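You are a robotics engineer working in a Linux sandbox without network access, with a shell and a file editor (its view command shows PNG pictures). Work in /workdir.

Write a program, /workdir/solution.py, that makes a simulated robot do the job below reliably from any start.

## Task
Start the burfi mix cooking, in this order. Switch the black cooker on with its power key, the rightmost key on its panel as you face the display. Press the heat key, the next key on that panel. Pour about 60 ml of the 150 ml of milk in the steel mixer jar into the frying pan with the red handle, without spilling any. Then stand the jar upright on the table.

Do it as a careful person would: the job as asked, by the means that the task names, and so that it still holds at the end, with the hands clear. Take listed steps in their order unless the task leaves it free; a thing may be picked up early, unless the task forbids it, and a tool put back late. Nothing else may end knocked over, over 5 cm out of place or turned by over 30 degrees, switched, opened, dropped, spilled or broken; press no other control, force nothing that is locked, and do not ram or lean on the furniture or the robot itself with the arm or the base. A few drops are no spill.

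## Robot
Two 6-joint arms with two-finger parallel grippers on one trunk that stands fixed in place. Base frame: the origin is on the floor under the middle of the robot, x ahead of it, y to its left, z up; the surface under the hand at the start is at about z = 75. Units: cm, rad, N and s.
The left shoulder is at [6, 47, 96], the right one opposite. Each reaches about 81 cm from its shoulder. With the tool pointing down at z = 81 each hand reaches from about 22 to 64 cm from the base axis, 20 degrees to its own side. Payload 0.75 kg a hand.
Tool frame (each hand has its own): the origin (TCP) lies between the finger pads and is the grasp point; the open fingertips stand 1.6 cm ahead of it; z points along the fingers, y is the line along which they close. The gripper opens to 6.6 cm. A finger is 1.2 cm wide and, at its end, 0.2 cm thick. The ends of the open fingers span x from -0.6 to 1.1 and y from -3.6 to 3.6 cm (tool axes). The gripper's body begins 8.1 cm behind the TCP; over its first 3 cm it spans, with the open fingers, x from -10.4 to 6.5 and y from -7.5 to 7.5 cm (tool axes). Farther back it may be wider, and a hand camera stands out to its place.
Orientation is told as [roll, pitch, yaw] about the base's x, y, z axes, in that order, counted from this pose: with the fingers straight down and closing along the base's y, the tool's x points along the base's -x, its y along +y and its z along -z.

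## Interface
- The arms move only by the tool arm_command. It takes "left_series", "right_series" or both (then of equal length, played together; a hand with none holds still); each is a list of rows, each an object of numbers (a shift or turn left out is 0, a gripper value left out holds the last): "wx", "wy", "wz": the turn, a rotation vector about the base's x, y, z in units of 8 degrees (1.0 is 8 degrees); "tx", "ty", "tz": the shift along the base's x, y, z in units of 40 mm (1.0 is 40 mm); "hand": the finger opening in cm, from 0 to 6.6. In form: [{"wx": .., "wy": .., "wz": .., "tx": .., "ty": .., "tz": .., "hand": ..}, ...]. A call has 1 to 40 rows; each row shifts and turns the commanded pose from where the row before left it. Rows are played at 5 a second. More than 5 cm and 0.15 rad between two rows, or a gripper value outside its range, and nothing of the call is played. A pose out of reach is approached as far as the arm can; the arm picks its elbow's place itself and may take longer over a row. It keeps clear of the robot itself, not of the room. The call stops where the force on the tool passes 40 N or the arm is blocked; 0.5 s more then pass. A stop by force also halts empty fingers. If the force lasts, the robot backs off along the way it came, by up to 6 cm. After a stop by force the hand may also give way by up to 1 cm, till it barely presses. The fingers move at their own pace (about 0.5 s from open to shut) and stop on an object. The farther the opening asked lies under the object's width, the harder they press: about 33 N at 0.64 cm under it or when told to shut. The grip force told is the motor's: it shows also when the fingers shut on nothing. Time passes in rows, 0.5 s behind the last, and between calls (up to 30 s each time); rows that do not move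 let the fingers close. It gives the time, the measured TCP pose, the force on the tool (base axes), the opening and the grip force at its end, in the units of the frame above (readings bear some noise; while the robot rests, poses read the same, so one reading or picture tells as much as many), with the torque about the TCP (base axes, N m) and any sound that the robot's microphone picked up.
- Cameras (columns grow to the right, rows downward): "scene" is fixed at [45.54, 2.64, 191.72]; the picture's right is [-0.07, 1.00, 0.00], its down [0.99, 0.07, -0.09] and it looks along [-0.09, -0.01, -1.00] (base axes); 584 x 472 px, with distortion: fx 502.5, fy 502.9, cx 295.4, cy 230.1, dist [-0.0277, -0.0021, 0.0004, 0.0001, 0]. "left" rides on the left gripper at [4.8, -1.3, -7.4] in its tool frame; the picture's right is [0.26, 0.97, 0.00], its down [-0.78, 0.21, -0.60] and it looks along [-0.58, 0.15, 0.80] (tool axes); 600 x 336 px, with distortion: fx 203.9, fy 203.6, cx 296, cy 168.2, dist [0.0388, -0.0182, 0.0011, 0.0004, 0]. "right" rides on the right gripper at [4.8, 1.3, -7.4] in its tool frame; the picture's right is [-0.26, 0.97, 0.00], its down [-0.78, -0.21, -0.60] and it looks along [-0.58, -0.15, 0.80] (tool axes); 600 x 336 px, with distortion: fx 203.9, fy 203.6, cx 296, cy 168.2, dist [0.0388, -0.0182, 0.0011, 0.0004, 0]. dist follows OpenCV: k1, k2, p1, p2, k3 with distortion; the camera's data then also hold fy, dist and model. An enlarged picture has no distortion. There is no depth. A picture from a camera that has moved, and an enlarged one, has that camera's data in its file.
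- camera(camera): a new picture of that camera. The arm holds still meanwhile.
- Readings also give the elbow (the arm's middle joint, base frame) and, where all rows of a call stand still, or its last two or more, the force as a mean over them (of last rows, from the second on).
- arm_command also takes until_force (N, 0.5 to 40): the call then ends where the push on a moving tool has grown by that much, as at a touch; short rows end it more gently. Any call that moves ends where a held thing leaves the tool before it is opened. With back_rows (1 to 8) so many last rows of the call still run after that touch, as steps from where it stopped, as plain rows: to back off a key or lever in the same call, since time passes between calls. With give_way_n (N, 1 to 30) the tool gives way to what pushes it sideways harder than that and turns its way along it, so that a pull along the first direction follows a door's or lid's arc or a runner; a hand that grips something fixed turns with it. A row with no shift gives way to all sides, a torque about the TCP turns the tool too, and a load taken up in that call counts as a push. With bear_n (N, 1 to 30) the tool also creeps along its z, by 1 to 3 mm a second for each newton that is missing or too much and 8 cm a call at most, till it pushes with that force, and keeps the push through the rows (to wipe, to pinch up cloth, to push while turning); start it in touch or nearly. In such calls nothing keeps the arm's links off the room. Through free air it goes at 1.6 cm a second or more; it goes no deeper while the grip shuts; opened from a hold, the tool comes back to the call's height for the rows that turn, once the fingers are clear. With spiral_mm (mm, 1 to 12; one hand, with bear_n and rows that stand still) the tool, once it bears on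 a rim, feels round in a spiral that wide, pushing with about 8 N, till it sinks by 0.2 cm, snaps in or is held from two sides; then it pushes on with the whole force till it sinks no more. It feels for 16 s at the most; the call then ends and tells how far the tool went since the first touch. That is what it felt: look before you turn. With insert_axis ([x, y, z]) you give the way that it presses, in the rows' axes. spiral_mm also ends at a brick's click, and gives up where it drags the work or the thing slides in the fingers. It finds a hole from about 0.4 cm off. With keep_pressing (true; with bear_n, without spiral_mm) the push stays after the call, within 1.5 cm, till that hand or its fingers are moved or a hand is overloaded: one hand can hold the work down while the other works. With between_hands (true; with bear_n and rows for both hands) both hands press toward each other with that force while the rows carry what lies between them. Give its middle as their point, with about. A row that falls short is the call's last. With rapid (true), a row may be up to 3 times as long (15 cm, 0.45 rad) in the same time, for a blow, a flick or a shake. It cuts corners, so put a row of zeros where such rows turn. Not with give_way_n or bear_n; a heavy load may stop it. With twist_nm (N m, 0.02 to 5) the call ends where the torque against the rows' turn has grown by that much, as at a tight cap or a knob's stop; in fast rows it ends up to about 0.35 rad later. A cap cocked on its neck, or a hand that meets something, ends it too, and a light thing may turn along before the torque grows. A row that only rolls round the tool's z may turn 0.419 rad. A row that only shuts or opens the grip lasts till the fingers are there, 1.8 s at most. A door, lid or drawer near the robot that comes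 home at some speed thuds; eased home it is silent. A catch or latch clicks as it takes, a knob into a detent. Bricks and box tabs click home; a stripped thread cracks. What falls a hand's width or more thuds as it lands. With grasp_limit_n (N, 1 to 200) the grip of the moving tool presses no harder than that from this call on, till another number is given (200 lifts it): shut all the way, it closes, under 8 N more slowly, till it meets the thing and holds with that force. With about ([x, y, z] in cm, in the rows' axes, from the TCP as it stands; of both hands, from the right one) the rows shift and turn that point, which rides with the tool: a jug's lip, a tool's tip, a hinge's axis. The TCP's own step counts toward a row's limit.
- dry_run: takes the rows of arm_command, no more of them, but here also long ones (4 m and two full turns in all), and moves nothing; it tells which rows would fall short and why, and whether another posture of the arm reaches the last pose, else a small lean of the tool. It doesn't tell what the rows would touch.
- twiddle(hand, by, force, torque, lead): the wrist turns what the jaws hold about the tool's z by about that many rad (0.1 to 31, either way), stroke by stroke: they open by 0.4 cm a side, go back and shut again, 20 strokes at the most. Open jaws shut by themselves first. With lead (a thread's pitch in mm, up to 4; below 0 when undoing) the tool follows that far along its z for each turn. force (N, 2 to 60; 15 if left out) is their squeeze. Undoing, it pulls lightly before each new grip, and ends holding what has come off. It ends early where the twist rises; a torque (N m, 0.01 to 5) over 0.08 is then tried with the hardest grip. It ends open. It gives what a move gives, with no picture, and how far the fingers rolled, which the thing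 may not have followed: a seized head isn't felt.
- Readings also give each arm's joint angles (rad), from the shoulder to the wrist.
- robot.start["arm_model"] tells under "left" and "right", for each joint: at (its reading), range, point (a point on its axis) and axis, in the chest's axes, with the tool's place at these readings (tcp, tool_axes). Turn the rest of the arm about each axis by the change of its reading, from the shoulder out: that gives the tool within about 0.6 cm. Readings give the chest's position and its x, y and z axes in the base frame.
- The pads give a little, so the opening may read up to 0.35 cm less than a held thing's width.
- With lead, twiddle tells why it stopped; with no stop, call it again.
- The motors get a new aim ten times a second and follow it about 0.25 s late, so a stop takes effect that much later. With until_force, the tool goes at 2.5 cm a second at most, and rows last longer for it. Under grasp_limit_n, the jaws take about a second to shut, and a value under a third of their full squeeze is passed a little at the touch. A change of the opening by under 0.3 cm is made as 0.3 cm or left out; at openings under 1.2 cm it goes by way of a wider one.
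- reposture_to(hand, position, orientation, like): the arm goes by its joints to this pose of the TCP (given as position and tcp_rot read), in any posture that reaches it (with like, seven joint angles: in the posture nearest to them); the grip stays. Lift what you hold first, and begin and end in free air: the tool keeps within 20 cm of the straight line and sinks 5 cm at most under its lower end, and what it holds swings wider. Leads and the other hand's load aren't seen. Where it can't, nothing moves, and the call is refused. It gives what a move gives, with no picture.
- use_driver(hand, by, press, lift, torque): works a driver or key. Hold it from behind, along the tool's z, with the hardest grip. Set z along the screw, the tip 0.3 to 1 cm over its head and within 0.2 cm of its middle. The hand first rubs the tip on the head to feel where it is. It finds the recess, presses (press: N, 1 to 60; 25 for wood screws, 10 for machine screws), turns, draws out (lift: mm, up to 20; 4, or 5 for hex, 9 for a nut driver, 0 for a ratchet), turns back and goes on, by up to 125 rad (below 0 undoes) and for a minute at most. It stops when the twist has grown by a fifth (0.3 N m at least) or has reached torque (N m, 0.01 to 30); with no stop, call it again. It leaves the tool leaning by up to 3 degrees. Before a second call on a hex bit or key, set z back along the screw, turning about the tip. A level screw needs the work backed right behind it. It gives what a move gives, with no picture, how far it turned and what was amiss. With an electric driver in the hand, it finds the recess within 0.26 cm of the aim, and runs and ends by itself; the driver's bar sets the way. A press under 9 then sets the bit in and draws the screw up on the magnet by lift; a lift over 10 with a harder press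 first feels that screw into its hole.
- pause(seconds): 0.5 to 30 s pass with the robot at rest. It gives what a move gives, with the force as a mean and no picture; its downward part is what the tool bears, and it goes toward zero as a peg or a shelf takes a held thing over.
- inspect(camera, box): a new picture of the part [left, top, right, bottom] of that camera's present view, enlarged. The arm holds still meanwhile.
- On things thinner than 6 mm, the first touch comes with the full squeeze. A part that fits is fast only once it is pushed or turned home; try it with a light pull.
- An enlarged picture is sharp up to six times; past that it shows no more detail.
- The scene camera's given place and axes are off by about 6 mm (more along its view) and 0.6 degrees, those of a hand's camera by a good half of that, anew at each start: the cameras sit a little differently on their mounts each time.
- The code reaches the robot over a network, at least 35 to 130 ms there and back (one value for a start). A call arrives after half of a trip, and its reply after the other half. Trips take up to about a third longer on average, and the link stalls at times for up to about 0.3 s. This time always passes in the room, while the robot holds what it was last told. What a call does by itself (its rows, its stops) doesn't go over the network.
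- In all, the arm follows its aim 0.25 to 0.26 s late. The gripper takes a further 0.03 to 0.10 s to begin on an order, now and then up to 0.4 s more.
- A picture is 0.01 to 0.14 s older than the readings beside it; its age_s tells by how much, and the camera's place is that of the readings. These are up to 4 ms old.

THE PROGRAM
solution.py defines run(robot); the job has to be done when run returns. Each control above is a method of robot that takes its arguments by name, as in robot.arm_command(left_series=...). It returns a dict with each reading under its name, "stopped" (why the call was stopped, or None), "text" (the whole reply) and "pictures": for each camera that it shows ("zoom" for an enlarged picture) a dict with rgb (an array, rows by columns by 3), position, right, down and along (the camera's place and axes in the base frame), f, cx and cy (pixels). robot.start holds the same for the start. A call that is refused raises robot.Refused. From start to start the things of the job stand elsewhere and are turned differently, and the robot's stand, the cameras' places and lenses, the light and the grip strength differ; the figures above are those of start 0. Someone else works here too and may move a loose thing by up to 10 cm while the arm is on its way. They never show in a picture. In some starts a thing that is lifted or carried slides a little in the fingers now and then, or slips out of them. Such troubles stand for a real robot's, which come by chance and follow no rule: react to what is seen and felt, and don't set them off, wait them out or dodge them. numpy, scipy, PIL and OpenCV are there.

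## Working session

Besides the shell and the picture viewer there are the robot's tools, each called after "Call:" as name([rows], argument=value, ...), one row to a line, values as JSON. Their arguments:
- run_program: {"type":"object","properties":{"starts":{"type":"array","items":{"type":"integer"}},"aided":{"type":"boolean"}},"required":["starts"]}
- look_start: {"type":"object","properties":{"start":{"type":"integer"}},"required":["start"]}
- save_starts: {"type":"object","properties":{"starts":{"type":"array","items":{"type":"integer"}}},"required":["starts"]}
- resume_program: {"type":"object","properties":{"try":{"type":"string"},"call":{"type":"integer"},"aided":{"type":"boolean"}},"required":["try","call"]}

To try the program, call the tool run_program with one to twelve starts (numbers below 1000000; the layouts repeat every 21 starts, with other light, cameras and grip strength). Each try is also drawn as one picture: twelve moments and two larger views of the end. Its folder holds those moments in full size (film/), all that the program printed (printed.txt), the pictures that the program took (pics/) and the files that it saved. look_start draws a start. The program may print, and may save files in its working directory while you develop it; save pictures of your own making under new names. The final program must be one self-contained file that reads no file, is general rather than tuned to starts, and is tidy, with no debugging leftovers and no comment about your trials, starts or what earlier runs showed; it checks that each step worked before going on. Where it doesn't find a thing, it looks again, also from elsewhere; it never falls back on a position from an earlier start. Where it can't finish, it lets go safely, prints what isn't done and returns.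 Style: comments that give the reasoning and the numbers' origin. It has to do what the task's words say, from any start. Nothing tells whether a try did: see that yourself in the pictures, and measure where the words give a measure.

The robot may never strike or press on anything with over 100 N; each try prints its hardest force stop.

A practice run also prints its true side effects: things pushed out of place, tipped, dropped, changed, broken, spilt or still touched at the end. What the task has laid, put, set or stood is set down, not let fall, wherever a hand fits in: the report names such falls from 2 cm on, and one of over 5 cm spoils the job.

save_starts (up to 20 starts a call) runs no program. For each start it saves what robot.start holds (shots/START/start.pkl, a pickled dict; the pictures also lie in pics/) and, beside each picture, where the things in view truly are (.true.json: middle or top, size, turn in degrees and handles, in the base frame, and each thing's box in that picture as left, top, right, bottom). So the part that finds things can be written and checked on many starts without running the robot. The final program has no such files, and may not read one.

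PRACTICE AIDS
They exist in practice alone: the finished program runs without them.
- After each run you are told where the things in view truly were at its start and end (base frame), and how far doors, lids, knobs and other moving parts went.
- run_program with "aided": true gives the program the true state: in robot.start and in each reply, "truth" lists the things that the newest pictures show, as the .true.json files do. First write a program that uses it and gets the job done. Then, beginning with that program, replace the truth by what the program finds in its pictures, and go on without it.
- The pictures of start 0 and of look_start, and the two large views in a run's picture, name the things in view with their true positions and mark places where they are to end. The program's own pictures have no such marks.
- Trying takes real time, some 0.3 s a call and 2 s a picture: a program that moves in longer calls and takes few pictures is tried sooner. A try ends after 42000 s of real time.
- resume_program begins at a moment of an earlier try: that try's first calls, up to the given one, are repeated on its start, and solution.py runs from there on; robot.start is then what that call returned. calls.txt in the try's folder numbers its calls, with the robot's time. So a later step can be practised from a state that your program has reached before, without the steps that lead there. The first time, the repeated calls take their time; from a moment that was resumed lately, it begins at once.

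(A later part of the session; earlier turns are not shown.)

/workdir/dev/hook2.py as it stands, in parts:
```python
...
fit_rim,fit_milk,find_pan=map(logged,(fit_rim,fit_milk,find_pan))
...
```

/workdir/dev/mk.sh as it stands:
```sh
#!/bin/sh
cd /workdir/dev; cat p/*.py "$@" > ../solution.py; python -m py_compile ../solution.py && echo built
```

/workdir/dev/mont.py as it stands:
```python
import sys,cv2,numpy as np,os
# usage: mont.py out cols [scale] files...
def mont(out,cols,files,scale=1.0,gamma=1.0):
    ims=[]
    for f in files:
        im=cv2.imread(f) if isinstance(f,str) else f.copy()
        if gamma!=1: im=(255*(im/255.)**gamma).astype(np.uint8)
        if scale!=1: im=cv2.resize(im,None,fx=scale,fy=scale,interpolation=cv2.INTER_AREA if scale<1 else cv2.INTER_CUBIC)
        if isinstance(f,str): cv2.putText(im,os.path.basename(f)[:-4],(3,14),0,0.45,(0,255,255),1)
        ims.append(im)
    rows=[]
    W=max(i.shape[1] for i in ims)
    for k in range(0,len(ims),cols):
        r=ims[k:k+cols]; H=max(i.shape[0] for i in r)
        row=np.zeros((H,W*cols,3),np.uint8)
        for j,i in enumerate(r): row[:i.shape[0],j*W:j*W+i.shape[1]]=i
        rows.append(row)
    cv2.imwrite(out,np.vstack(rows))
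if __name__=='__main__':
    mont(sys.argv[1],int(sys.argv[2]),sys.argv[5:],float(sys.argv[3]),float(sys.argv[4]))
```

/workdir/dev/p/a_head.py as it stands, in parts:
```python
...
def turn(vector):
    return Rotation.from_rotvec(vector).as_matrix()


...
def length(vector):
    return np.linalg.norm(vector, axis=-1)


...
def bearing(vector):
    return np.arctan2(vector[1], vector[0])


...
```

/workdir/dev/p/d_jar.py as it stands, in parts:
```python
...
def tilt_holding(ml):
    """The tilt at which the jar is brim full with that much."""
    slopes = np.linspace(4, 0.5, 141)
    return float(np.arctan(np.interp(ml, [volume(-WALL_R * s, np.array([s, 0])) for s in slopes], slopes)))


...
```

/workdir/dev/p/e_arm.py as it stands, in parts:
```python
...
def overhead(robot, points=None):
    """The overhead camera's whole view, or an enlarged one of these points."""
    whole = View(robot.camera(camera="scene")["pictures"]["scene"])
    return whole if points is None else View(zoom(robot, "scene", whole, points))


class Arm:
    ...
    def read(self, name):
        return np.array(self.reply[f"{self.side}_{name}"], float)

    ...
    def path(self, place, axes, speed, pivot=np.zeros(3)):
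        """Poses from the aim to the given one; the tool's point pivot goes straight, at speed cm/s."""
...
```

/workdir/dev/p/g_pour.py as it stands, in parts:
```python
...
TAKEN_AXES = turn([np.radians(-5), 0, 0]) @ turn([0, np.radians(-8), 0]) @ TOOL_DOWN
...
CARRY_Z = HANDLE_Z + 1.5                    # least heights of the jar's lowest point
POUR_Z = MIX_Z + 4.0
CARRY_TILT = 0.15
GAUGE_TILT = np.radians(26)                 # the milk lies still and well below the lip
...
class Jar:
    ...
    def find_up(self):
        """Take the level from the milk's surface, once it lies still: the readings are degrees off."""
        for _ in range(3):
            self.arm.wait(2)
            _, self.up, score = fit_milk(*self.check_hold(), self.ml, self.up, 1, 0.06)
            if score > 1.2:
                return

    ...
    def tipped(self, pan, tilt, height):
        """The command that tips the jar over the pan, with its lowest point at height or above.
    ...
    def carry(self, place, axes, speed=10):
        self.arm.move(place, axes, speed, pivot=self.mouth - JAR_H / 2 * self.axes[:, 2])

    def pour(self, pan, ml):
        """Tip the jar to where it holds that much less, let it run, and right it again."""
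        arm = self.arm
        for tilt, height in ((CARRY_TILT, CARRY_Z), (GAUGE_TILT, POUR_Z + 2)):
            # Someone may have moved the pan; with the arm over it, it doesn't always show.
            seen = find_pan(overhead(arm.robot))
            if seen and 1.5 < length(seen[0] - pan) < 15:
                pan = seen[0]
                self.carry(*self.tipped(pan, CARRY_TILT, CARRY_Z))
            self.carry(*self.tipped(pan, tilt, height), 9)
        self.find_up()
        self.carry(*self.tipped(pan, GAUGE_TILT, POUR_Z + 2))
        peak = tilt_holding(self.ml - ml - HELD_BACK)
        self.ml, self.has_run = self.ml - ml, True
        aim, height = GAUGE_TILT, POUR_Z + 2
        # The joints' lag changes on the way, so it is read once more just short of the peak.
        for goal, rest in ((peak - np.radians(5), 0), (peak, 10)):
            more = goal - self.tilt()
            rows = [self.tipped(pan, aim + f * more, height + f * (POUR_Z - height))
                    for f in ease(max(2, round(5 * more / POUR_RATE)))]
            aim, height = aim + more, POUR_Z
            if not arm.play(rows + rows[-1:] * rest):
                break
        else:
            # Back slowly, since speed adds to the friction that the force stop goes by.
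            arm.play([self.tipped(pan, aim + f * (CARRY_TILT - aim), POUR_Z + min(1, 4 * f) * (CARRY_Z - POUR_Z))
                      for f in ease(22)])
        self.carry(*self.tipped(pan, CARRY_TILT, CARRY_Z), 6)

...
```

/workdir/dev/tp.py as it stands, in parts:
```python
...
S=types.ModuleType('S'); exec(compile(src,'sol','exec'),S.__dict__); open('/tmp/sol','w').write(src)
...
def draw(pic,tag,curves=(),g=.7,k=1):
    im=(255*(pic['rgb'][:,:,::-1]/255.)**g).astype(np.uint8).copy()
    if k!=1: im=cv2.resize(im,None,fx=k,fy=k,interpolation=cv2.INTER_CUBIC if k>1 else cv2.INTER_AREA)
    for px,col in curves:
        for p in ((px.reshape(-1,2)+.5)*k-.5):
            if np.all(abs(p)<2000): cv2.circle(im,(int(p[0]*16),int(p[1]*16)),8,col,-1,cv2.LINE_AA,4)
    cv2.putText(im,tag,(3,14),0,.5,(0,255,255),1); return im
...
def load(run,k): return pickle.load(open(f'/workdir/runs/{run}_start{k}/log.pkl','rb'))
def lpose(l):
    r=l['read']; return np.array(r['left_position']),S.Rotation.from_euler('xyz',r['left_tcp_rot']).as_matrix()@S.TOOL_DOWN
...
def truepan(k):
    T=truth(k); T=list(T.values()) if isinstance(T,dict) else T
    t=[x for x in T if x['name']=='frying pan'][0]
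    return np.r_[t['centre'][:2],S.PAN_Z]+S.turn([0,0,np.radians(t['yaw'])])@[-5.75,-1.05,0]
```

```bash
cd /workdir/dev && python - <<'E'
import re
p='p/g_pour.py'; s=open(p).read()
old=s[s.index("        for tilt, height in ((CARRY_TILT, CARRY_Z), (GAUGE_TILT, POUR_Z + 2)):"):s.index("        self.find_up()\n        self.carry(*self.tipped(pan, GAUGE")]
new='''        for tilt, height, doubt in ((CARRY_TILT, CARRY_Z, 1.5), (GAUGE_TILT, POUR_Z + 2, 4.5)):
            # Someone may have moved the pan; with the arm over it, it shows badly or not at all.
            seen = find_pan(overhead(arm.robot))
            if seen and doubt < length(seen[0] - pan) < 13:
                pan = seen[0]
                self.carry(*self.tipped(pan, CARRY_TILT, CARRY_Z))
            self.carry(*self.tipped(pan, tilt, height), 9)
'''
s=s.replace(old,new); open(p,'w').write(s)
E
./mk.sh hook2.py
```

```text
built
```

Call:
run_program(starts=[5,13,10,0,8,17,26,34], aided=true)

```text
start 5: the program ran to its end; ended at 103 s after 78 calls; force stops 0; side effects: spilled 8 ml or g; spilled 8 ml, and the words allow no drop; something was spilt; picture: runs/016_start5/film.png
truly, at the start (base frame, cm): power key middle [31.5, -12.5, 81.1], slid to -0.0 (shut 0.0, open 0.0); heat key middle [31.5, -10.2, 81.1], slid to -0.0 (shut 0.0, open 0.0); mixer jar middle [24.9, 26.8, 80.1], turned 10.0 degrees; frying pan middle [51.5, 1.5, 85.4], turned -48.0 degrees; minus key middle [31.4, 12.5, 81.1], slid to -0.0 (shut 0.0, open 0.0); plus key middle [31.4, 10.2, 81.1], slid to -0.0 (shut 0.0, open 0.0); induction cooker middle [48.2, 0.0, 78.1], turned 90.0 degrees; checked towel middle [30.5, -29.2, 75.4], its own corners [[36.2, -39.8, 75.1], [36.0, -17.4, 75.1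], [24.1, -19.0, 76.3], [24.4, -40.9, 75.7]], 34% lying open; ghee lump middle [46.2, -22.2, 76.3]; flowered plate middle [48.7, -24.1, 76.0], turned 90.0 degrees; white plate middle [54.9, 30.5, 76.0], turned 90.0 degrees; polythene sheet middle [52.3, -21.7, 76.4], its own corners [[58.5, -25.9, 77.1], [51.3, -14.4, 77.6], [51.4, -15.7, 77.7], [56.8, -25.8, 79.7]], 44% lying open; wooden paddle middle [38.2, 46.3, 75.5], turned 90.0 degrees; mixer jar lid middle [27.8, 47.5, 76.9], turned 90.0 degrees
truly, at the end (base frame, cm): power key middle [31.5, -12.5, 81.1], slid to -0.0 (shut 0.0, open 0.0); heat key middle [31.5, -10.2, 81.1], slid to -0.0 (shut 0.0, open 0.0); mixer jar middle [24.8, 26.6, 80.1], turned 6.0 degrees; frying pan middle [51.5, 1.5, 85.4], turned -48.0 degrees; grinding rotor middle [24.8, 26.6, 79.0], turned to 0.0 degrees (shut 0.0, open 360.0); minus key middle [31.4, 12.5, 81.1], slid to -0.0 (shut 0.0, open 0.0); plus key middle [31.4, 10.2, 81.1], slid to -0.0 (shut 0.0, open 0.0); steel tumbler middle [30.5, -51.0, 80.0], turned 90.0 degrees; ghee jar lid middle [29.5, -61.5, 84.4], turned -110.0 degrees; mixer jar lid middle [27.8, 47.5, 76.9], turned 90.0 degrees; checked towel middle [30.5, -29.2, 75.4], its own corners [[36.2, -39.8, 75.1], [36.0, -17.4, 75.1], [24.1, -19.0, 76.3], [24.4, -40.9, 75.7]], 34% lying open; ghee jar middle [29.5, -61.5, 79.9], turned -110.0 degrees; wooden paddle middle [38.2, 46.3, 75.5], turned 90.0 degrees; speed knob middle [28.4, 57.7, 80.0], turned to 0.0 degrees (shut 0.0, open 120.0); cardamom jar lid middle [31.0, -71.5, 83.2], turned -120.0 degrees; peanut bowl middle [49.0, -45.5, 77.1], turned 90.0 degrees
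truly, parts that move: power key slides from 0 (shut) to 0 (open) mm: -0 at the start, -0 to -0 on the way, -0 at the end; heat key slides from 0 (shut) to 0 (open) mm: -0 at the start, -0 to -0 on the way, -0 at the end; minus key slides from 0 (shut) to 0 (open) mm: -0 at the start, -0 to -0 on the way, -0 at the end; plus key slides from 0 (shut) to 0 (open) mm: -0 at the start, -0 to -0 on the way, -0 at the end; speed knob turns from 0 (shut) to 120 (open) degrees: 0 at the start, 0 to 0 on the way, 0 at the end; grinding rotor turns from 0 (shut) to 360 (open) degrees: -0 at the start, -0 to -0 on the way, 0 at the end
peak 51.0 T 57
The cooker is on and heating, 62 ml were poured, and the jar stands upright.

start 13: the program ran to its end; ended at 105 s after 77 calls; force stops 0; side effects: none; picture: runs/016_start13/film.png
truly, at the start (base frame, cm): power key middle [31.5, -12.5, 81.1], slid to -0.0 (shut 0.0, open 0.0); heat key middle [31.5, -10.2, 81.1], slid to -0.0 (shut 0.0, open 0.0); mixer jar middle [26.9, 25.6, 80.1], turned 86.0 degrees; frying pan middle [54.2, 1.5, 85.4], turned -116.0 degrees; minus key middle [31.5, 12.5, 81.1], slid to -0.0 (shut 0.0, open 0.0); plus key middle [31.5, 10.2, 81.1], slid to -0.0 (shut 0.0, open 0.0); induction cooker middle [48.2, 0.0, 78.1], turned 90.0 degrees; checked towel middle [30.5, -29.2, 75.4], its own corners [[36.2, -39.8, 75.1], [35.9, -17.4, 75.1], [24.0, -19.0, 76.3], [24.4, -40.9, 75.7]], 34% lying open; ghee lump middle [46.2, -22.2, 76.3]; flowered plate middle [48.7, -24.1, 76.0], turned 90.0 degrees; polythene sheet middle [52.3, -21.7, 76.4], its own corners [[58.5, -25.9, 77.1], [51.3, -14.4, 77.6], [51.4, -15.7, 77.7], [56.8, -25.8, 79.7]], 44% lying open; white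 plate middle [54.9, 30.5, 76.0], turned 90.0 degrees; wooden paddle middle [38.2, 46.2, 75.5], turned 90.0 degrees; mixer jar lid middle [27.8, 47.5, 76.9], turned 90.0 degrees
truly, at the end (base frame, cm): power key middle [31.5, -12.5, 81.1], slid to -0.0 (shut 0.0, open 0.0); heat key middle [31.5, -10.2, 81.1], slid to -0.0 (shut 0.0, open 0.0); mixer jar middle [26.7, 25.3, 80.1], turned 82.0 degrees; frying pan middle [54.2, 1.5, 85.4], turned -116.0 degrees; grinding rotor middle [26.7, 25.3, 79.0], turned to 0.0 degrees (shut 0.0, open 360.0); minus key middle [31.5, 12.5, 81.1], slid to -0.0 (shut 0.0, open 0.0); plus key middle [31.5, 10.2, 81.1], slid to -0.0 (shut 0.0, open 0.0); steel tumbler middle [30.5, -51.0, 80.0], turned 90.0 degrees; ghee jar lid middle [29.5, -61.5, 84.4], turned -110.0 degrees; mixer jar lid middle [27.8, 47.5, 76.9], turned 90.0 degrees; checked towel middle [30.5, -29.2, 75.4], its own corners [[36.2, -39.8, 75.1], [35.9, -17.4, 75.1], [24.0, -19.0, 76.3], [24.4, -40.9, 75.7]], 34% lying open; ghee jar middle [29.5, -61.5, 79.9], turned -110.0 degrees; wooden paddle middle [38.2, 46.2, 75.5], turned 90.0 degrees; speed knob middle [28.4, 57.7, 80.0], turned to 0.0 degrees (shut 0.0, open 120.0); cardamom jar lid middle [31.0, -71.5, 83.2], turned -120.0 degrees; peanut bowl middle [49.0, -45.5, 77.1], turned 90.0 degrees
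truly, parts that move: power key slides from 0 (shut) to 0 (open) mm: -0 at the start, -0 to -0 on the way, -0 at the end; heat key slides from 0 (shut) to 0 (open) mm: -0 at the start, -0 to -0 on the way, -0 at the end; minus key slides from 0 (shut) to 0 (open) mm: -0 at the start, -0 to -0 on the way, -0 at the end; plus key slides from 0 (shut) to 0 (open) mm: -0 at the start, -0 to -0 on the way, -0 at the end; speed knob turns from 0 (shut) to 120 (open) degrees: 0 at the start, 0 to 0 on the way, 0 at the end; grinding rotor turns from 0 (shut) to 360 (open) degrees: 0 at the start, 0 to 0 on the way, 0 at the end
peak 51.0 T 59
The cooker is on and heating, 69 ml were poured, and the jar stands upright.

start 10: the program ran to its end; ended at 13 s after 18 calls; force stops 0; side effects: none; picture: runs/016_start10/film.png
truly, at the start (base frame, cm): power key middle [31.5, -7.5, 81.1], slid to -0.0 (shut 0.0, open 0.0); heat key middle [31.5, -5.2, 81.1], slid to -0.0 (shut 0.0, open 0.0); mixer jar middle [28.6, 38.3, 80.1], turned 92.0 degrees; frying pan middle [47.6, 10.6, 85.4], turned 174.0 degrees; plus key middle [31.5, 15.2, 81.1], slid to -0.0 (shut 0.0, open 0.0); minus key middle [31.5, 17.5, 81.1], slid to -0.0 (shut 0.0, open 0.0); induction cooker middle [48.2, 5.0, 78.1], turned 90.0 degrees; checked towel middle [30.5, -24.2, 75.4], its own corners [[36.2, -34.8, 75.1], [35.9, -12.4, 75.1], [24.0, -14.0, 76.3], [24.4, -35.9, 75.7]], 34% lying open; ghee lump middle [46.2, -17.2, 76.3]; flowered plate middle [48.7, -19.1, 76.0], turned 90.0 degrees; polythene sheet middle [52.3, -16.7, 76.4], its own corners [[58.5, -20.9, 77.1], [51.3, -9.4, 77.6], [51.4, -10.7, 77.7], [56.8, -20.8, 79.7]], 44% lying open; wooden paddle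 middle [38.2, 51.2, 75.5], turned 90.0 degrees; white plate middle [54.9, 35.5, 76.0], turned 90.0 degrees; mixer jar lid middle [27.8, 52.5, 76.9], turned 90.0 degrees
truly, at the end (base frame, cm): power key middle [31.5, -7.5, 81.1], slid to -0.0 (shut 0.0, open 0.0); heat key middle [31.5, -5.2, 81.1], slid to -0.0 (shut 0.0, open 0.0); mixer jar middle [28.6, 38.3, 80.1], turned 92.0 degrees; frying pan middle [47.6, 10.6, 85.4], turned 174.0 degrees; speed knob middle [28.4, 62.7, 80.0], turned to 0.0 degrees (shut 0.0, open 120.0); ghee jar lid middle [29.5, -56.5, 84.4], turned -110.0 degrees; steel tumbler middle [30.5, -46.0, 80.0], turned 90.0 degrees; mixer grinder middle [33.4, 71.3, 81.6], turned -30.0 degrees; mixer jar lid middle [27.8, 52.5, 76.9], turned 90.0 degrees; ghee jar middle [29.5, -56.5, 79.9], turned -110.0 degrees; cardamom jar lid middle [31.0, -66.5, 83.2], turned -120.0 degrees; wooden paddle middle [38.2, 51.2, 75.5], turned 90.0 degrees; checked towel middle [30.5, -24.2, 75.4], its own corners [[36.2, -34.8, 75.1], [35.9, -12.4, 75.1], [24.0, -14.0, 76.3], [24.4, -35.9, 75.7]], 34% lying open; burfi portion middle [46.8, 54.9, 77.1]; cardamom jar middle [31.0, -66.5, 79.3], turned -120.0 degrees; peanut bowl middle [49.0, -40.5, 77.1], turned 90.0 degrees
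truly, parts that move: power key slides from 0 (shut) to 0 (open) mm: -0 at the start, -0 to -0 on the way, -0 at the end; heat key slides from 0 (shut) to 0 (open) mm: -0 at the start, -0 to -0 on the way, -0 at the end; plus key slides from 0 (shut) to 0 (open) mm: -0 at the start, -0 to -0 on the way, -0 at the end; minus key slides from 0 (shut) to 0 (open) mm: -0 at the start, -0 to -0 on the way, -0 at the end; speed knob turns from 0 (shut) to 120 (open) degrees: 0 at the start, 0 to 0 on the way, 0 at the end
The right hand couldn't withdraw: Refused('row 6 steps farther than a row can; nothing moved').
Stopped, because row 6 steps farther than a row can; nothing moved. Not done: switching the cooker on, pressing the heat key, pouring the milk and standing the jar.

start 0: the program ran to its end; ended at 106 s after 78 calls; force stops 0; side effects: none; picture: runs/016_start0/film.png
truly, at the start (base frame, cm): power key middle [31.5, -17.5, 81.1], slid to -0.0 (shut 0.0, open 0.0); heat key middle [31.5, -15.2, 81.1], slid to -0.0 (shut 0.0, open 0.0); mixer jar middle [27.9, 24.8, 80.1], turned 78.0 degrees; frying pan middle [52.8, -3.2, 85.4], turned 41.0 degrees; plus key middle [31.5, 5.2, 81.1], slid to -0.0 (shut 0.0, open 0.0); minus key middle [31.5, 7.5, 81.1], slid to -0.0 (shut 0.0, open 0.0); ghee lump middle [46.2, -27.2, 76.3]; checked towel middle [30.5, -34.2, 75.4], its own corners [[36.2, -44.8, 75.1], [35.9, -22.4, 75.1], [24.0, -24.0, 76.3], [24.4, -45.9, 75.7]], 34% lying open; flowered plate middle [48.7, -29.1, 76.0], turned 90.0 degrees; polythene sheet middle [52.3, -26.7, 76.4], its own corners [[58.5, -30.9, 77.1], [51.3, -19.4, 77.6], [51.4, -20.7, 77.7], [56.8, -30.8, 79.7]], 44% lying open; induction cooker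 middle [48.2, -5.0, 78.1], turned 90.0 degrees; steel tumbler middle [30.5, -56.0, 80.0], turned 90.0 degrees; peanut bowl middle [49.0, -50.5, 77.1], turned 90.0 degrees
truly, at the end (base frame, cm): power key middle [31.5, -17.5, 81.1], slid to -0.0 (shut 0.0, open 0.0); heat key middle [31.5, -15.2, 81.1], slid to -0.0 (shut 0.0, open 0.0); mixer jar middle [27.6, 24.4, 80.1], turned 75.0 degrees; frying pan middle [52.8, -3.2, 85.4], turned 41.0 degrees; minus key middle [31.5, 7.5, 81.1], slid to -0.0 (shut 0.0, open 0.0); plus key middle [31.5, 5.2, 81.1], slid to -0.0 (shut 0.0, open 0.0); mixer jar lid middle [27.8, 42.5, 76.9], turned 90.0 degrees; steel tumbler middle [30.5, -56.0, 80.0], turned 90.0 degrees; checked towel middle [30.5, -34.2, 75.4], its own corners [[36.2, -44.8, 75.1], [35.9, -22.4, 75.1], [24.0, -24.0, 76.3], [24.4, -45.9, 75.7]], 34% lying open; wooden paddle middle [38.2, 41.2, 75.5], turned 90.0 degrees; ghee jar lid middle [29.5, -66.5, 84.4], turned -110.0 degrees; speed knob middle [28.4, 52.7, 80.0], turned to 0.0 degrees (shut 0.0, open 120.0); ghee jar middle [29.5, -66.5, 79.9], turned -110.0 degrees; burfi portion middle [46.8, 44.9, 77.1]; ghee lump middle [46.2, -27.2, 76.3]; peanut bowl middle [49.0, -50.5, 77.1], turned 90.0 degrees
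truly, parts that move: power key slides from 0 (shut) to 0 (open) mm: -0 at the start, -0 to -0 on the way, -0 at the end; heat key slides from 0 (shut) to 0 (open) mm: -0 at the start, -0 to -0 on the way, -0 at the end; plus key slides from 0 (shut) to 0 (open) mm: -0 at the start, -0 to -0 on the way, -0 at the end; minus key slides from 0 (shut) to 0 (open) mm: -0 at the start, -0 to -0 on the way, -0 at the end; speed knob turns from 0 (shut) to 120 (open) degrees: 0 at the start, 0 to 0 on the way, 0 at the end; grinding rotor turns from 0 (shut) to 360 (open) degrees: -0 at the start, -0 to -0 on the way, -0 at the end
peak 51.4 T 56
The cooker is on and heating, 56 ml were poured, and the jar stands upright.

start 8: the program ran to its end; ended at 113 s after 79 calls; force stops 0; side effects: none; picture: runs/016_start8/film.png
truly, at the start (base frame, cm): power key middle [36.5, -12.5, 81.1], slid to -0.0 (shut 0.0, open 0.0); heat key middle [36.5, -10.2, 81.1], slid to -0.0 (shut 0.0, open 0.0); mixer jar middle [41.1, 26.2, 80.1], turned 35.0 degrees; frying pan middle [54.6, -1.9, 85.4], turned -111.0 degrees; minus key middle [36.4, 12.5, 81.1], slid to -0.0 (shut 0.0, open 0.0); plus key middle [36.4, 10.2, 81.1], slid to -0.0 (shut 0.0, open 0.0); checked towel middle [35.5, -29.2, 75.4], its own corners [[41.2, -39.8, 75.1], [41.0, -17.4, 75.1], [29.1, -19.0, 76.3], [29.4, -40.9, 75.7]], 34% lying open; induction cooker middle [53.2, 0.0, 78.1], turned 90.0 degrees; ghee lump middle [51.2, -22.2, 76.3]; flowered plate middle [53.7, -24.1, 76.0], turned 90.0 degrees; polythene sheet middle [57.3, -21.7, 76.4], its own corners [[63.5, -25.9, 77.1], [56.3, -14.4, 77.6], [56.4, -15.7, 77.7], [61.8, -25.8, 79.7]], 44% lying open
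truly, at the end (base frame, cm): power key middle [36.5, -12.5, 81.1], slid to -0.0 (shut 0.0, open 0.0); heat key middle [36.5, -10.2, 81.1], slid to -0.0 (shut 0.0, open 0.0); mixer jar middle [41.2, 26.0, 80.1], turned 30.0 degrees; frying pan middle [54.6, -1.9, 85.4], turned -111.0 degrees; minus key middle [36.4, 12.5, 81.1], slid to -0.0 (shut 0.0, open 0.0); plus key middle [36.4, 10.2, 81.1], slid to -0.0 (shut 0.0, open 0.0); wooden paddle middle [43.2, 46.3, 75.5], turned 90.0 degrees; steel tumbler middle [35.5, -51.0, 80.0], turned 90.0 degrees; mixer jar lid middle [32.8, 47.5, 76.9], turned 90.0 degrees; ghee jar lid middle [34.5, -61.5, 84.4], turned -110.0 degrees; white plate middle [59.9, 30.5, 76.0], turned 90.0 degrees; checked towel middle [35.5, -29.2, 75.4], its own corners [[41.2, -39.8, 75.1], [41.0, -17.4, 75.1], [29.1, -19.0, 76.3], [29.4, -40.9, 75.7]], 34% lying open; ghee jar middle [34.5, -61.5, 79.9], turned -110.0 degrees; speed knob middle [33.4, 57.7, 80.0], turned to 0.0 degrees (shut 0.0, open 120.0); induction cooker middle [53.2, 0.0, 78.1], turned 90.0 degrees; cardamom jar lid middle [36.0, -71.5, 83.2], turned -120.0 degrees
truly, parts that move: power key slides from 0 (shut) to 0 (open) mm: -0 at the start, -0 to -0 on the way, -0 at the end; heat key slides from 0 (shut) to 0 (open) mm: -0 at the start, -0 to -0 on the way, -0 at the end; minus key slides from 0 (shut) to 0 (open) mm: -0 at the start, -0 to -0 on the way, -0 at the end; plus key slides from 0 (shut) to 0 (open) mm: -0 at the start, -0 to -0 on the way, -0 at the end; speed knob turns from 0 (shut) to 120 (open) degrees: 0 at the start, 0 to 0 on the way, 0 at the end; grinding rotor turns from 0 (shut) to 360 (open) degrees: 0 at the start, 0 to 0.1 on the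 way, 0.1 at the end
peak 50.7 T 56
The cooker is on and heating, 59 ml were poured, and the jar stands upright.

start 17: the program ran to its end; ended at 104 s after 79 calls; force stops 0; side effects: none; picture: runs/016_start17/film.png
truly, at the start (base frame, cm): power key middle [31.5, -17.5, 81.1], slid to -0.0 (shut 0.0, open 0.0); heat key middle [31.5, -15.2, 81.1], slid to -0.0 (shut 0.0, open 0.0); mixer jar middle [33.7, 18.6, 80.1], turned -28.0 degrees; frying pan middle [42.2, -5.4, 85.4], turned -68.0 degrees; induction cooker middle [48.2, -5.0, 78.1], turned 90.0 degrees; checked towel middle [30.5, -34.2, 75.4], its own corners [[36.2, -44.8, 75.1], [36.0, -22.4, 75.1], [24.1, -24.0, 76.3], [24.4, -45.9, 75.7]], 34% lying open; ghee lump middle [46.2, -27.2, 76.3]; flowered plate middle [48.7, -29.1, 76.0], turned 90.0 degrees; polythene sheet middle [52.3, -26.7, 76.4], its own corners [[58.5, -30.9, 77.1], [51.3, -19.4, 77.6], [51.4, -20.7, 77.7], [56.8, -30.8, 79.7]], 44% lying open
truly, at the end (base frame, cm): power key middle [31.5, -17.5, 81.1], slid to -0.0 (shut 0.0, open 0.0); heat key middle [31.5, -15.2, 81.1], slid to -0.0 (shut 0.0, open 0.0); mixer jar middle [33.7, 18.7, 80.1], turned -37.0 degrees; frying pan middle [42.2, -5.4, 85.4], turned -68.0 degrees; grinding rotor middle [33.7, 18.7, 79.0], turned to -0.3 degrees (shut 0.0, open 360.0); minus key middle [31.4, 7.5, 81.1], slid to -0.0 (shut 0.0, open 0.0); plus key middle [31.4, 5.2, 81.1], slid to -0.0 (shut 0.0, open 0.0); steel tumbler middle [30.5, -56.0, 80.0], turned 90.0 degrees; checked towel middle [30.5, -34.2, 75.4], its own corners [[36.2, -44.8, 75.1], [36.0, -22.4, 75.1], [24.1, -24.0, 76.3], [24.4, -45.9, 75.7]], 34% lying open; mixer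 jar lid middle [27.8, 42.5, 76.9], turned 90.0 degrees; wooden paddle middle [38.2, 41.3, 75.5], turned 90.0 degrees; ghee jar lid middle [29.5, -66.5, 84.4], turned -110.0 degrees; white plate middle [54.9, 25.5, 76.0], turned 90.0 degrees; ghee jar middle [29.5, -66.5, 79.9], turned -110.0 degrees; induction cooker middle [48.2, -5.0, 78.1], turned 90.0 degrees; speed knob middle [28.4, 52.7, 80.0], turned to 0.0 degrees (shut 0.0, open 120.0)
truly, parts that move: power key slides from 0 (shut) to 0 (open) mm: -0 at the start, -0 to -0 on the way, -0 at the end; heat key slides from 0 (shut) to 0 (open) mm: -0 at the start, -0 to -0 on the way, -0 at the end; speed knob turns from 0 (shut) to 120 (open) degrees: 0 at the start, 0 to 0 on the way, 0 at the end; minus key slides from 0 (shut) to 0 (open) mm: -0 at the start, -0 to -0 on the way, -0 at the end; plus key slides from 0 (shut) to 0 (open) mm: -0 at the start, -0 to -0 on the way, -0 at the end; grinding rotor turns from 0 (shut) to 360 (open) degrees: -0.3 at the start, -0.3 to -0.3 on the way, -0.3 at the end
peak 51.4 T 59
The cooker is on and heating, 70 ml were poured, and the jar stands upright.

start 26: the program ran to its end; ended at 103 s after 78 calls; force stops 0; side effects: none; picture: runs/016_start26/film.png
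truly, at the start (base frame, cm): power key middle [31.5, -12.5, 81.1], slid to -0.0 (shut 0.0, open 0.0); heat key middle [31.5, -10.2, 81.1], slid to -0.0 (shut 0.0, open 0.0); mixer jar middle [24.9, 26.8, 80.1], turned 10.0 degrees; frying pan middle [51.5, 1.5, 85.4], turned -48.0 degrees; minus key middle [31.4, 12.5, 81.1], slid to -0.0 (shut 0.0, open 0.0); plus key middle [31.4, 10.2, 81.1], slid to -0.0 (shut 0.0, open 0.0); induction cooker middle [48.2, 0.0, 78.1], turned 90.0 degrees; checked towel middle [30.5, -29.2, 75.4], its own corners [[36.2, -39.8, 75.1], [36.0, -17.4, 75.1], [24.1, -19.0, 76.3], [24.4, -40.9, 75.7]], 34% lying open; ghee lump middle [46.2, -22.2, 76.3]; flowered plate middle [48.7, -24.1, 76.0], turned 90.0 degrees; polythene sheet middle [52.3, -21.7, 76.4], its own corners [[58.5, -25.9, 77.1], [51.3, -14.4, 77.6], [51.4, -15.7, 77.7], [56.8, -25.8, 79.7]], 44% lying open; white plate middle [54.9, 30.5, 76.0], turned 90.0 degrees; wooden paddle middle [38.2, 46.3, 75.5], turned 90.0 degrees; mixer jar lid middle [27.8, 47.5, 76.9], turned 90.0 degrees
truly, at the end (base frame, cm): power key middle [31.5, -12.5, 81.1], slid to -0.0 (shut 0.0, open 0.0); heat key middle [31.5, -10.2, 81.1], slid to -0.0 (shut 0.0, open 0.0); mixer jar middle [24.9, 26.5, 80.1], turned 2.0 degrees; frying pan middle [51.5, 1.5, 85.4], turned -48.0 degrees; grinding rotor middle [24.9, 26.5, 79.0], turned to -0.0 degrees (shut 0.0, open 360.0); minus key middle [31.4, 12.5, 81.1], slid to -0.0 (shut 0.0, open 0.0); plus key middle [31.4, 10.2, 81.1], slid to -0.0 (shut 0.0, open 0.0); steel tumbler middle [30.5, -51.0, 80.0], turned 90.0 degrees; ghee jar lid middle [29.5, -61.5, 84.4], turned -110.0 degrees; mixer jar lid middle [27.8, 47.5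, 76.9], turned 90.0 degrees; checked towel middle [30.5, -29.2, 75.4], its own corners [[36.2, -39.8, 75.1], [36.0, -17.4, 75.1], [24.1, -19.0, 76.3], [24.4, -40.9, 75.7]], 34% lying open; ghee jar middle [29.5, -61.5, 79.9], turned -110.0 degrees; wooden paddle middle [38.2, 46.3, 75.5], turned 90.0 degrees; speed knob middle [28.4, 57.7, 80.0], turned to 0.0 degrees (shut 0.0, open 120.0); cardamom jar lid middle [31.0, -71.5, 83.2], turned -120.0 degrees; peanut bowl middle [49.0, -45.5, 77.1], turned 90.0 degrees
truly, parts that move: power key slides from 0 (shut) to 0 (open) mm: -0 at the start, -0 to -0 on the way, -0 at the end; heat key slides from 0 (shut) to 0 (open) mm: -0 at the start, -0 to -0 on the way, -0 at the end; minus key slides from 0 (shut) to 0 (open) mm: -0 at the start, -0 to -0 on the way, -0 at the end; plus key slides from 0 (shut) to 0 (open) mm: -0 at the start, -0 to -0 on the way, -0 at the end; speed knob turns from 0 (shut) to 120 (open) degrees: 0 at the start, 0 to 0 on the way, 0 at the end; grinding rotor turns from 0 (shut) to 360 (open) degrees: 0 at the start, 0 to 0.1 on the way, -0 at the end
peak 51.7 T 57
The cooker is on and heating, 62 ml were poured, and the jar stands upright.

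start 34: the program ran to its end; ended at 107 s after 78 calls; force stops 0; side effects: none; picture: runs/016_start34/film.png
truly, at the start (base frame, cm): power key middle [31.5, -12.5, 81.1], slid to -0.0 (shut 0.0, open 0.0); heat key middle [31.5, -10.2, 81.1], slid to -0.0 (shut 0.0, open 0.0); mixer jar middle [26.9, 25.6, 80.1], turned 86.0 degrees; frying pan middle [54.2, 1.5, 85.4], turned -116.0 degrees; minus key middle [31.5, 12.5, 81.1], slid to -0.0 (shut 0.0, open 0.0); plus key middle [31.5, 10.2, 81.1], slid to -0.0 (shut 0.0, open 0.0); induction cooker middle [48.2, 0.0, 78.1], turned 90.0 degrees; checked towel middle [30.5, -29.2, 75.4], its own corners [[36.2, -39.8, 75.1], [35.9, -17.4, 75.1], [24.0, -19.0, 76.3], [24.4, -40.9, 75.7]], 34% lying open; ghee lump middle [46.2, -22.2, 76.3]; white plate middle [54.9, 30.5, 76.0], turned 90.0 degrees; flowered plate middle [48.7, -24.1, 76.0], turned 90.0 degrees; wooden paddle middle [38.2, 46.2, 75.5], turned 90.0 degrees; polythene sheet middle [52.3, -21.7, 76.4], its own corners [[58.5, -25.9, 77.1], [51.3, -14.4, 77.6], [51.4, -15.7, 77.7], [56.8, -25.8, 79.7]], 44% lying open; mixer jar lid middle [27.8, 47.5, 76.9], turned 90.0 degrees
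truly, at the end (base frame, cm): power key middle [31.4, -12.5, 81.1], slid to -0.0 (shut 0.0, open 0.0); heat key middle [31.4, -10.2, 81.1], slid to -0.0 (shut 0.0, open 0.0); mixer jar middle [27.1, 25.3, 80.1], turned 81.0 degrees; frying pan middle [54.2, 1.5, 85.4], turned -116.0 degrees; minus key middle [31.4, 12.5, 81.1], slid to -0.0 (shut 0.0, open 0.0); plus key middle [31.4, 10.2, 81.1], slid to -0.0 (shut 0.0, open 0.0); steel tumbler middle [30.5, -51.0, 80.0], turned 90.0 degrees; ghee jar lid middle [29.5, -61.5, 84.4], turned -110.0 degrees; mixer jar lid middle [27.8, 47.5, 76.9], turned 90.0 degrees; checked towel middle [30.5, -29.2, 75.4], its own corners [[36.2, -39.8, 75.1], [35.9, -17.4, 75.1], [24.0, -19.0, 76.3], [24.4, -40.9, 75.7]], 34% lying open; ghee jar middle [29.5, -61.5, 79.9], turned -110.0 degrees; wooden paddle middle [38.2, 46.2, 75.5], turned 90.0 degrees; speed knob middle [28.4, 57.7, 80.0], turned to 0.0 degrees (shut 0.0, open 120.0); cardamom jar lid middle [31.0, -71.5, 83.2], turned -120.0 degrees; peanut bowl middle [49.0, -45.5, 77.1], turned 90.0 degrees; white plate middle [54.9, 30.5, 76.0], turned 90.0 degrees
truly, parts that move: power key slides from 0 (shut) to 0 (open) mm: -0 at the start, -0 to -0 on the way, -0 at the end; heat key slides from 0 (shut) to 0 (open) mm: -0 at the start, -0 to -0 on the way, -0 at the end; minus key slides from 0 (shut) to 0 (open) mm: -0 at the start, -0 to -0 on the way, -0 at the end; plus key slides from 0 (shut) to 0 (open) mm: -0 at the start, -0 to -0 on the way, -0 at the end; speed knob turns from 0 (shut) to 120 (open) degrees: 0 at the start, 0 to 0 on the way, 0 at the end; grinding rotor turns from 0 (shut) to 360 (open) degrees: -0 at the start, -0 to -0 on the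 way, -0 at the end
peak 50.7 T 59
The cooker is on and heating, 71 ml were poured, and the jar stands upright.
```

```bash
cd /workdir/dev
cat > t23.py <<'E'
from tp import *
run=sys.argv[1]; ims=[]
print('hold',[ (m,round(np.degrees(S.tilt_holding(m)),1)) for m in (60,70,77.5,85,90,100)])
for k in map(int,sys.argv[2:]):
    L=load(run,k); pan=truepan(k%21)*[1,1,0]; print('==',k)
    for l in L:
        if l['cam']!='left' or not l['truth']: continue
        js=[t for t in l['truth'] if t['name']=='mixer jar']
        if not js: continue
        j=js[0]; p,R=lpose(l)
        s=''
        for n,o in l['fits']:
            if n=='fit_milk': s+=f" ml {o[0]:.1f} sc {o[2]:.2f}"
            if n=='fit_rim': s+=f" rim {o[2]:.2f}"
        if 'pour' in l['tag'] or l['tag']=='peak':
            a=R@S.TAKEN_AXES[:,2]; way=S.bearing(a); F=S.turn(way*S.UP)@S.turn([0,np.radians(j.get('tilt',0)),0]); c=np.array(j['centre'])
            lip=c+F@[5,0,5.1]-pan; foot=c+F@[4.4,0,-5.1]-pan
            s+=f" lip {lip.round(1)} foot {foot.round(1)} est {l.get('tilt',0):.1f}"
        print(l['n'],l['tag'],'t',round(l['read']['time'],1),'T',j.get('tilt'),s)
    ims.append(draw(L[-1]['pic'],str(k),g=.8,k=.85))
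mont('/workdir/view/a.png',3,ims)
E
python t23.py 016 5 13 0 8 17 26 34
```

```text
hold [(60, np.float64(60.9)), (70, np.float64(58.6)), (77.5, np.float64(57.0)), (85, np.float64(55.5)), (90, np.float64(54.5)), (100, np.float64(52.7))]
== 5
1  t 0.0 T 0 
5 find_fingers t 5.0 T 0 
42 locate t 41.2 T 0 
43 locate.gauge t 41.2 T 0  rim 1.37 ml 151.0 sc 1.60
45 take.follow t 43.8 T 0  rim 1.34
47 take.follow t 46.3 T 0  rim 1.33
51 take.check_hold t 56.7 T 4  rim 1.69 rim 1.67
57 pour.find_up.check_hold t 68.9 T 22  rim 1.53 rim 1.53 ml 150.6 sc 1.43 lip [ -0.8  -0.2 101.1] foot [-1.4 -4.5 91.8] est 0.0
61 peak t 77.5 T 57  lip [ 0.9  2.  91.6] foot [-0.8 -6.7 86.5] est 51.0
65 stand.check_hold t 88.7 T 1  rim 1.64 rim 1.65
75 locate t 102.2 T 0 
76 locate.gauge t 102.2 T 0  rim 1.41 ml 89.1 sc 1.71
== 13
1  t 0.0 T 0 
5 find_fingers t 5.3 T 0 
42 locate t 42.4 T 0 
43 locate.gauge t 42.4 T 0  rim 1.47 ml 149.0 sc 1.83
45 take.follow t 45.1 T 0  rim 1.43
47 take.follow t 47.6 T 0  rim 1.42
51 take.check_hold t 58.0 T 2  rim 1.88 rim 1.87
57 pour.find_up.check_hold t 70.7 T 25  rim 1.77 rim 1.77 ml 147.9 sc 1.48 lip [ -5.1   2.2 100.6] foot [-5.6 -2.6 91.6] est 0.0
61 peak t 79.5 T 59  lip [ 0.   0.9 90.9] foot [-1.  -8.1 86.2] est 51.0
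65 stand.check_hold t 91.1 T 2  rim 1.91 rim 1.89
74 locate t 104.2 T 0 
75 locate.gauge t 104.2 T 0  rim 1.46 ml 80.2 sc 1.74
== 0
1  t 0.0 T 0 
5 find_fingers t 6.0 T 0 
42 locate t 43.1 T 0 
43 locate.gauge t 43.1 T 0  rim 1.43 ml 149.8 sc 1.54
45 take.follow t 46.0 T 0  rim 1.37
47 take.follow t 48.5 T 0  rim 1.42
51 take.check_hold t 59.2 T 6  rim 1.71 rim 1.67
57 pour.find_up.check_hold t 71.4 T 23  rim 1.69 rim 1.71 ml 148.7 sc 1.61 lip [ -7.3   9.5 102.3] foot [-8.6  5.1 93.2] est 0.0
61 peak t 80.1 T 56  lip [-0.2  4.6 94.3] foot [-2.9 -3.8 89.1] est 51.4
65 stand.check_hold t 91.2 T 3  rim 1.50 rim 1.60
75 locate t 105.3 T 0 
76 locate.gauge t 105.3 T 0  rim 1.43 ml 93.9 sc 1.63
== 8
1  t 0.0 T 0 
5 find_fingers t 5.7 T 0 
42 locate t 46.4 T 0 
43 locate.gauge t 46.4 T 0  rim 1.45 ml 153.8 sc 1.75
45 take.follow t 49.3 T 0  rim 1.36
47 take.follow t 51.9 T 0  rim 1.37
51 take.check_hold t 62.7 T 4  rim 1.77 rim 1.78
57 pour.find_up.check_hold t 75.7 T 22  rim 1.75 rim 1.78 ml 152.7 sc 1.44 lip [ -6.7   4.2 101. ] foot [-6.4 -0.2 91.7] est 0.0
61 peak t 84.4 T 56  lip [ 0.3  1.9 92.1] foot [-0.7 -6.8 86.9] est 50.7
65 stand.check_hold t 96.0 T 1  rim 1.77 rim 1.78
76 locate t 112.4 T 0 
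77 locate.gauge t 112.4 T 0  rim 1.46 ml 94.9 sc 1.85
== 17
1  t 0.0 T 0 
5 find_fingers t 5.9 T 0 
42 locate t 42.0 T 0 
43 locate.gauge t 42.0 T 0  rim 1.45 ml 149.0 sc 1.74
45 take.follow t 44.9 T 0  rim 1.43
47 take.follow t 47.8 T 0  rim 1.49
51 take.check_hold t 58.0 T 4  rim 1.52 rim 1.56
57 pour.find_up.check_hold t 69.7 T 25  rim 1.58 rim 1.58 ml 148.6 sc 1.50 lip [ -2.8   1.3 100. ] foot [-4.1 -3.4 91. ] est 0.0
61 peak t 78.6 T 59  lip [ 1.7  3.  92.8] foot [-1.2 -5.5 88.1] est 51.4
65 stand.check_hold t 89.4 T 2  rim 1.59 rim 1.59
76 locate t 103.9 T 0 
77 locate.gauge t 103.9 T 0  rim 1.43 ml 79.2 sc 1.83
== 26
1  t 0.0 T 0 
5 find_fingers t 5.0 T 0 
42 locate t 41.3 T 0 
43 locate.gauge t 41.3 T 0  rim 1.45 ml 148.4 sc 1.82
45 take.follow t 43.9 T 0  rim 1.37
47 take.follow t 46.3 T 0  rim 1.32
51 take.check_hold t 56.4 T 5  rim 1.65 rim 1.68
57 pour.find_up.check_hold t 68.6 T 21  rim 1.81 rim 1.80 ml 148.1 sc 1.81 lip [ -0.6   0.5 101.4] foot [-1.3 -3.6 92.1] est 0.0
61 peak t 77.3 T 57  lip [ 1.4  2.2 91.7] foot [-0.5 -6.5 86.6] est 51.7
65 stand.check_hold t 88.4 T 2  rim 1.70 rim 1.69
75 locate t 103.0 T 0 
76 locate.gauge t 103.0 T 0  rim 1.44 ml 86.5 sc 1.70
== 34
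1  t 0.0 T 0 
5 find_fingers t 5.4 T 0 
42 locate t 43.5 T 0 
43 locate.gauge t 43.5 T 0  rim 1.45 ml 149.6 sc 2.05
45 take.follow t 46.2 T 0  rim 1.44
47 take.follow t 48.8 T 0  rim 1.38
51 take.check_hold t 59.1 T 2  rim 1.78 rim 1.80
57 pour.find_up.check_hold t 71.9 T 22  rim 1.80 rim 1.79 ml 148.1 sc 1.76 lip [ -6.5   1.9 100.8] foot [-6.5 -2.5 91.5] est 0.0
61 peak t 81.0 T 59  lip [-1.2  1.2 91.2] foot [-2.1 -7.8 86.5] est 50.7
65 stand.check_hold t 92.6 T 3  rim 1.78 rim 1.82
75 locate t 106.8 T 0 
76 locate.gauge t 106.8 T 0  rim 1.48 ml 78.5 sc 2.00
```

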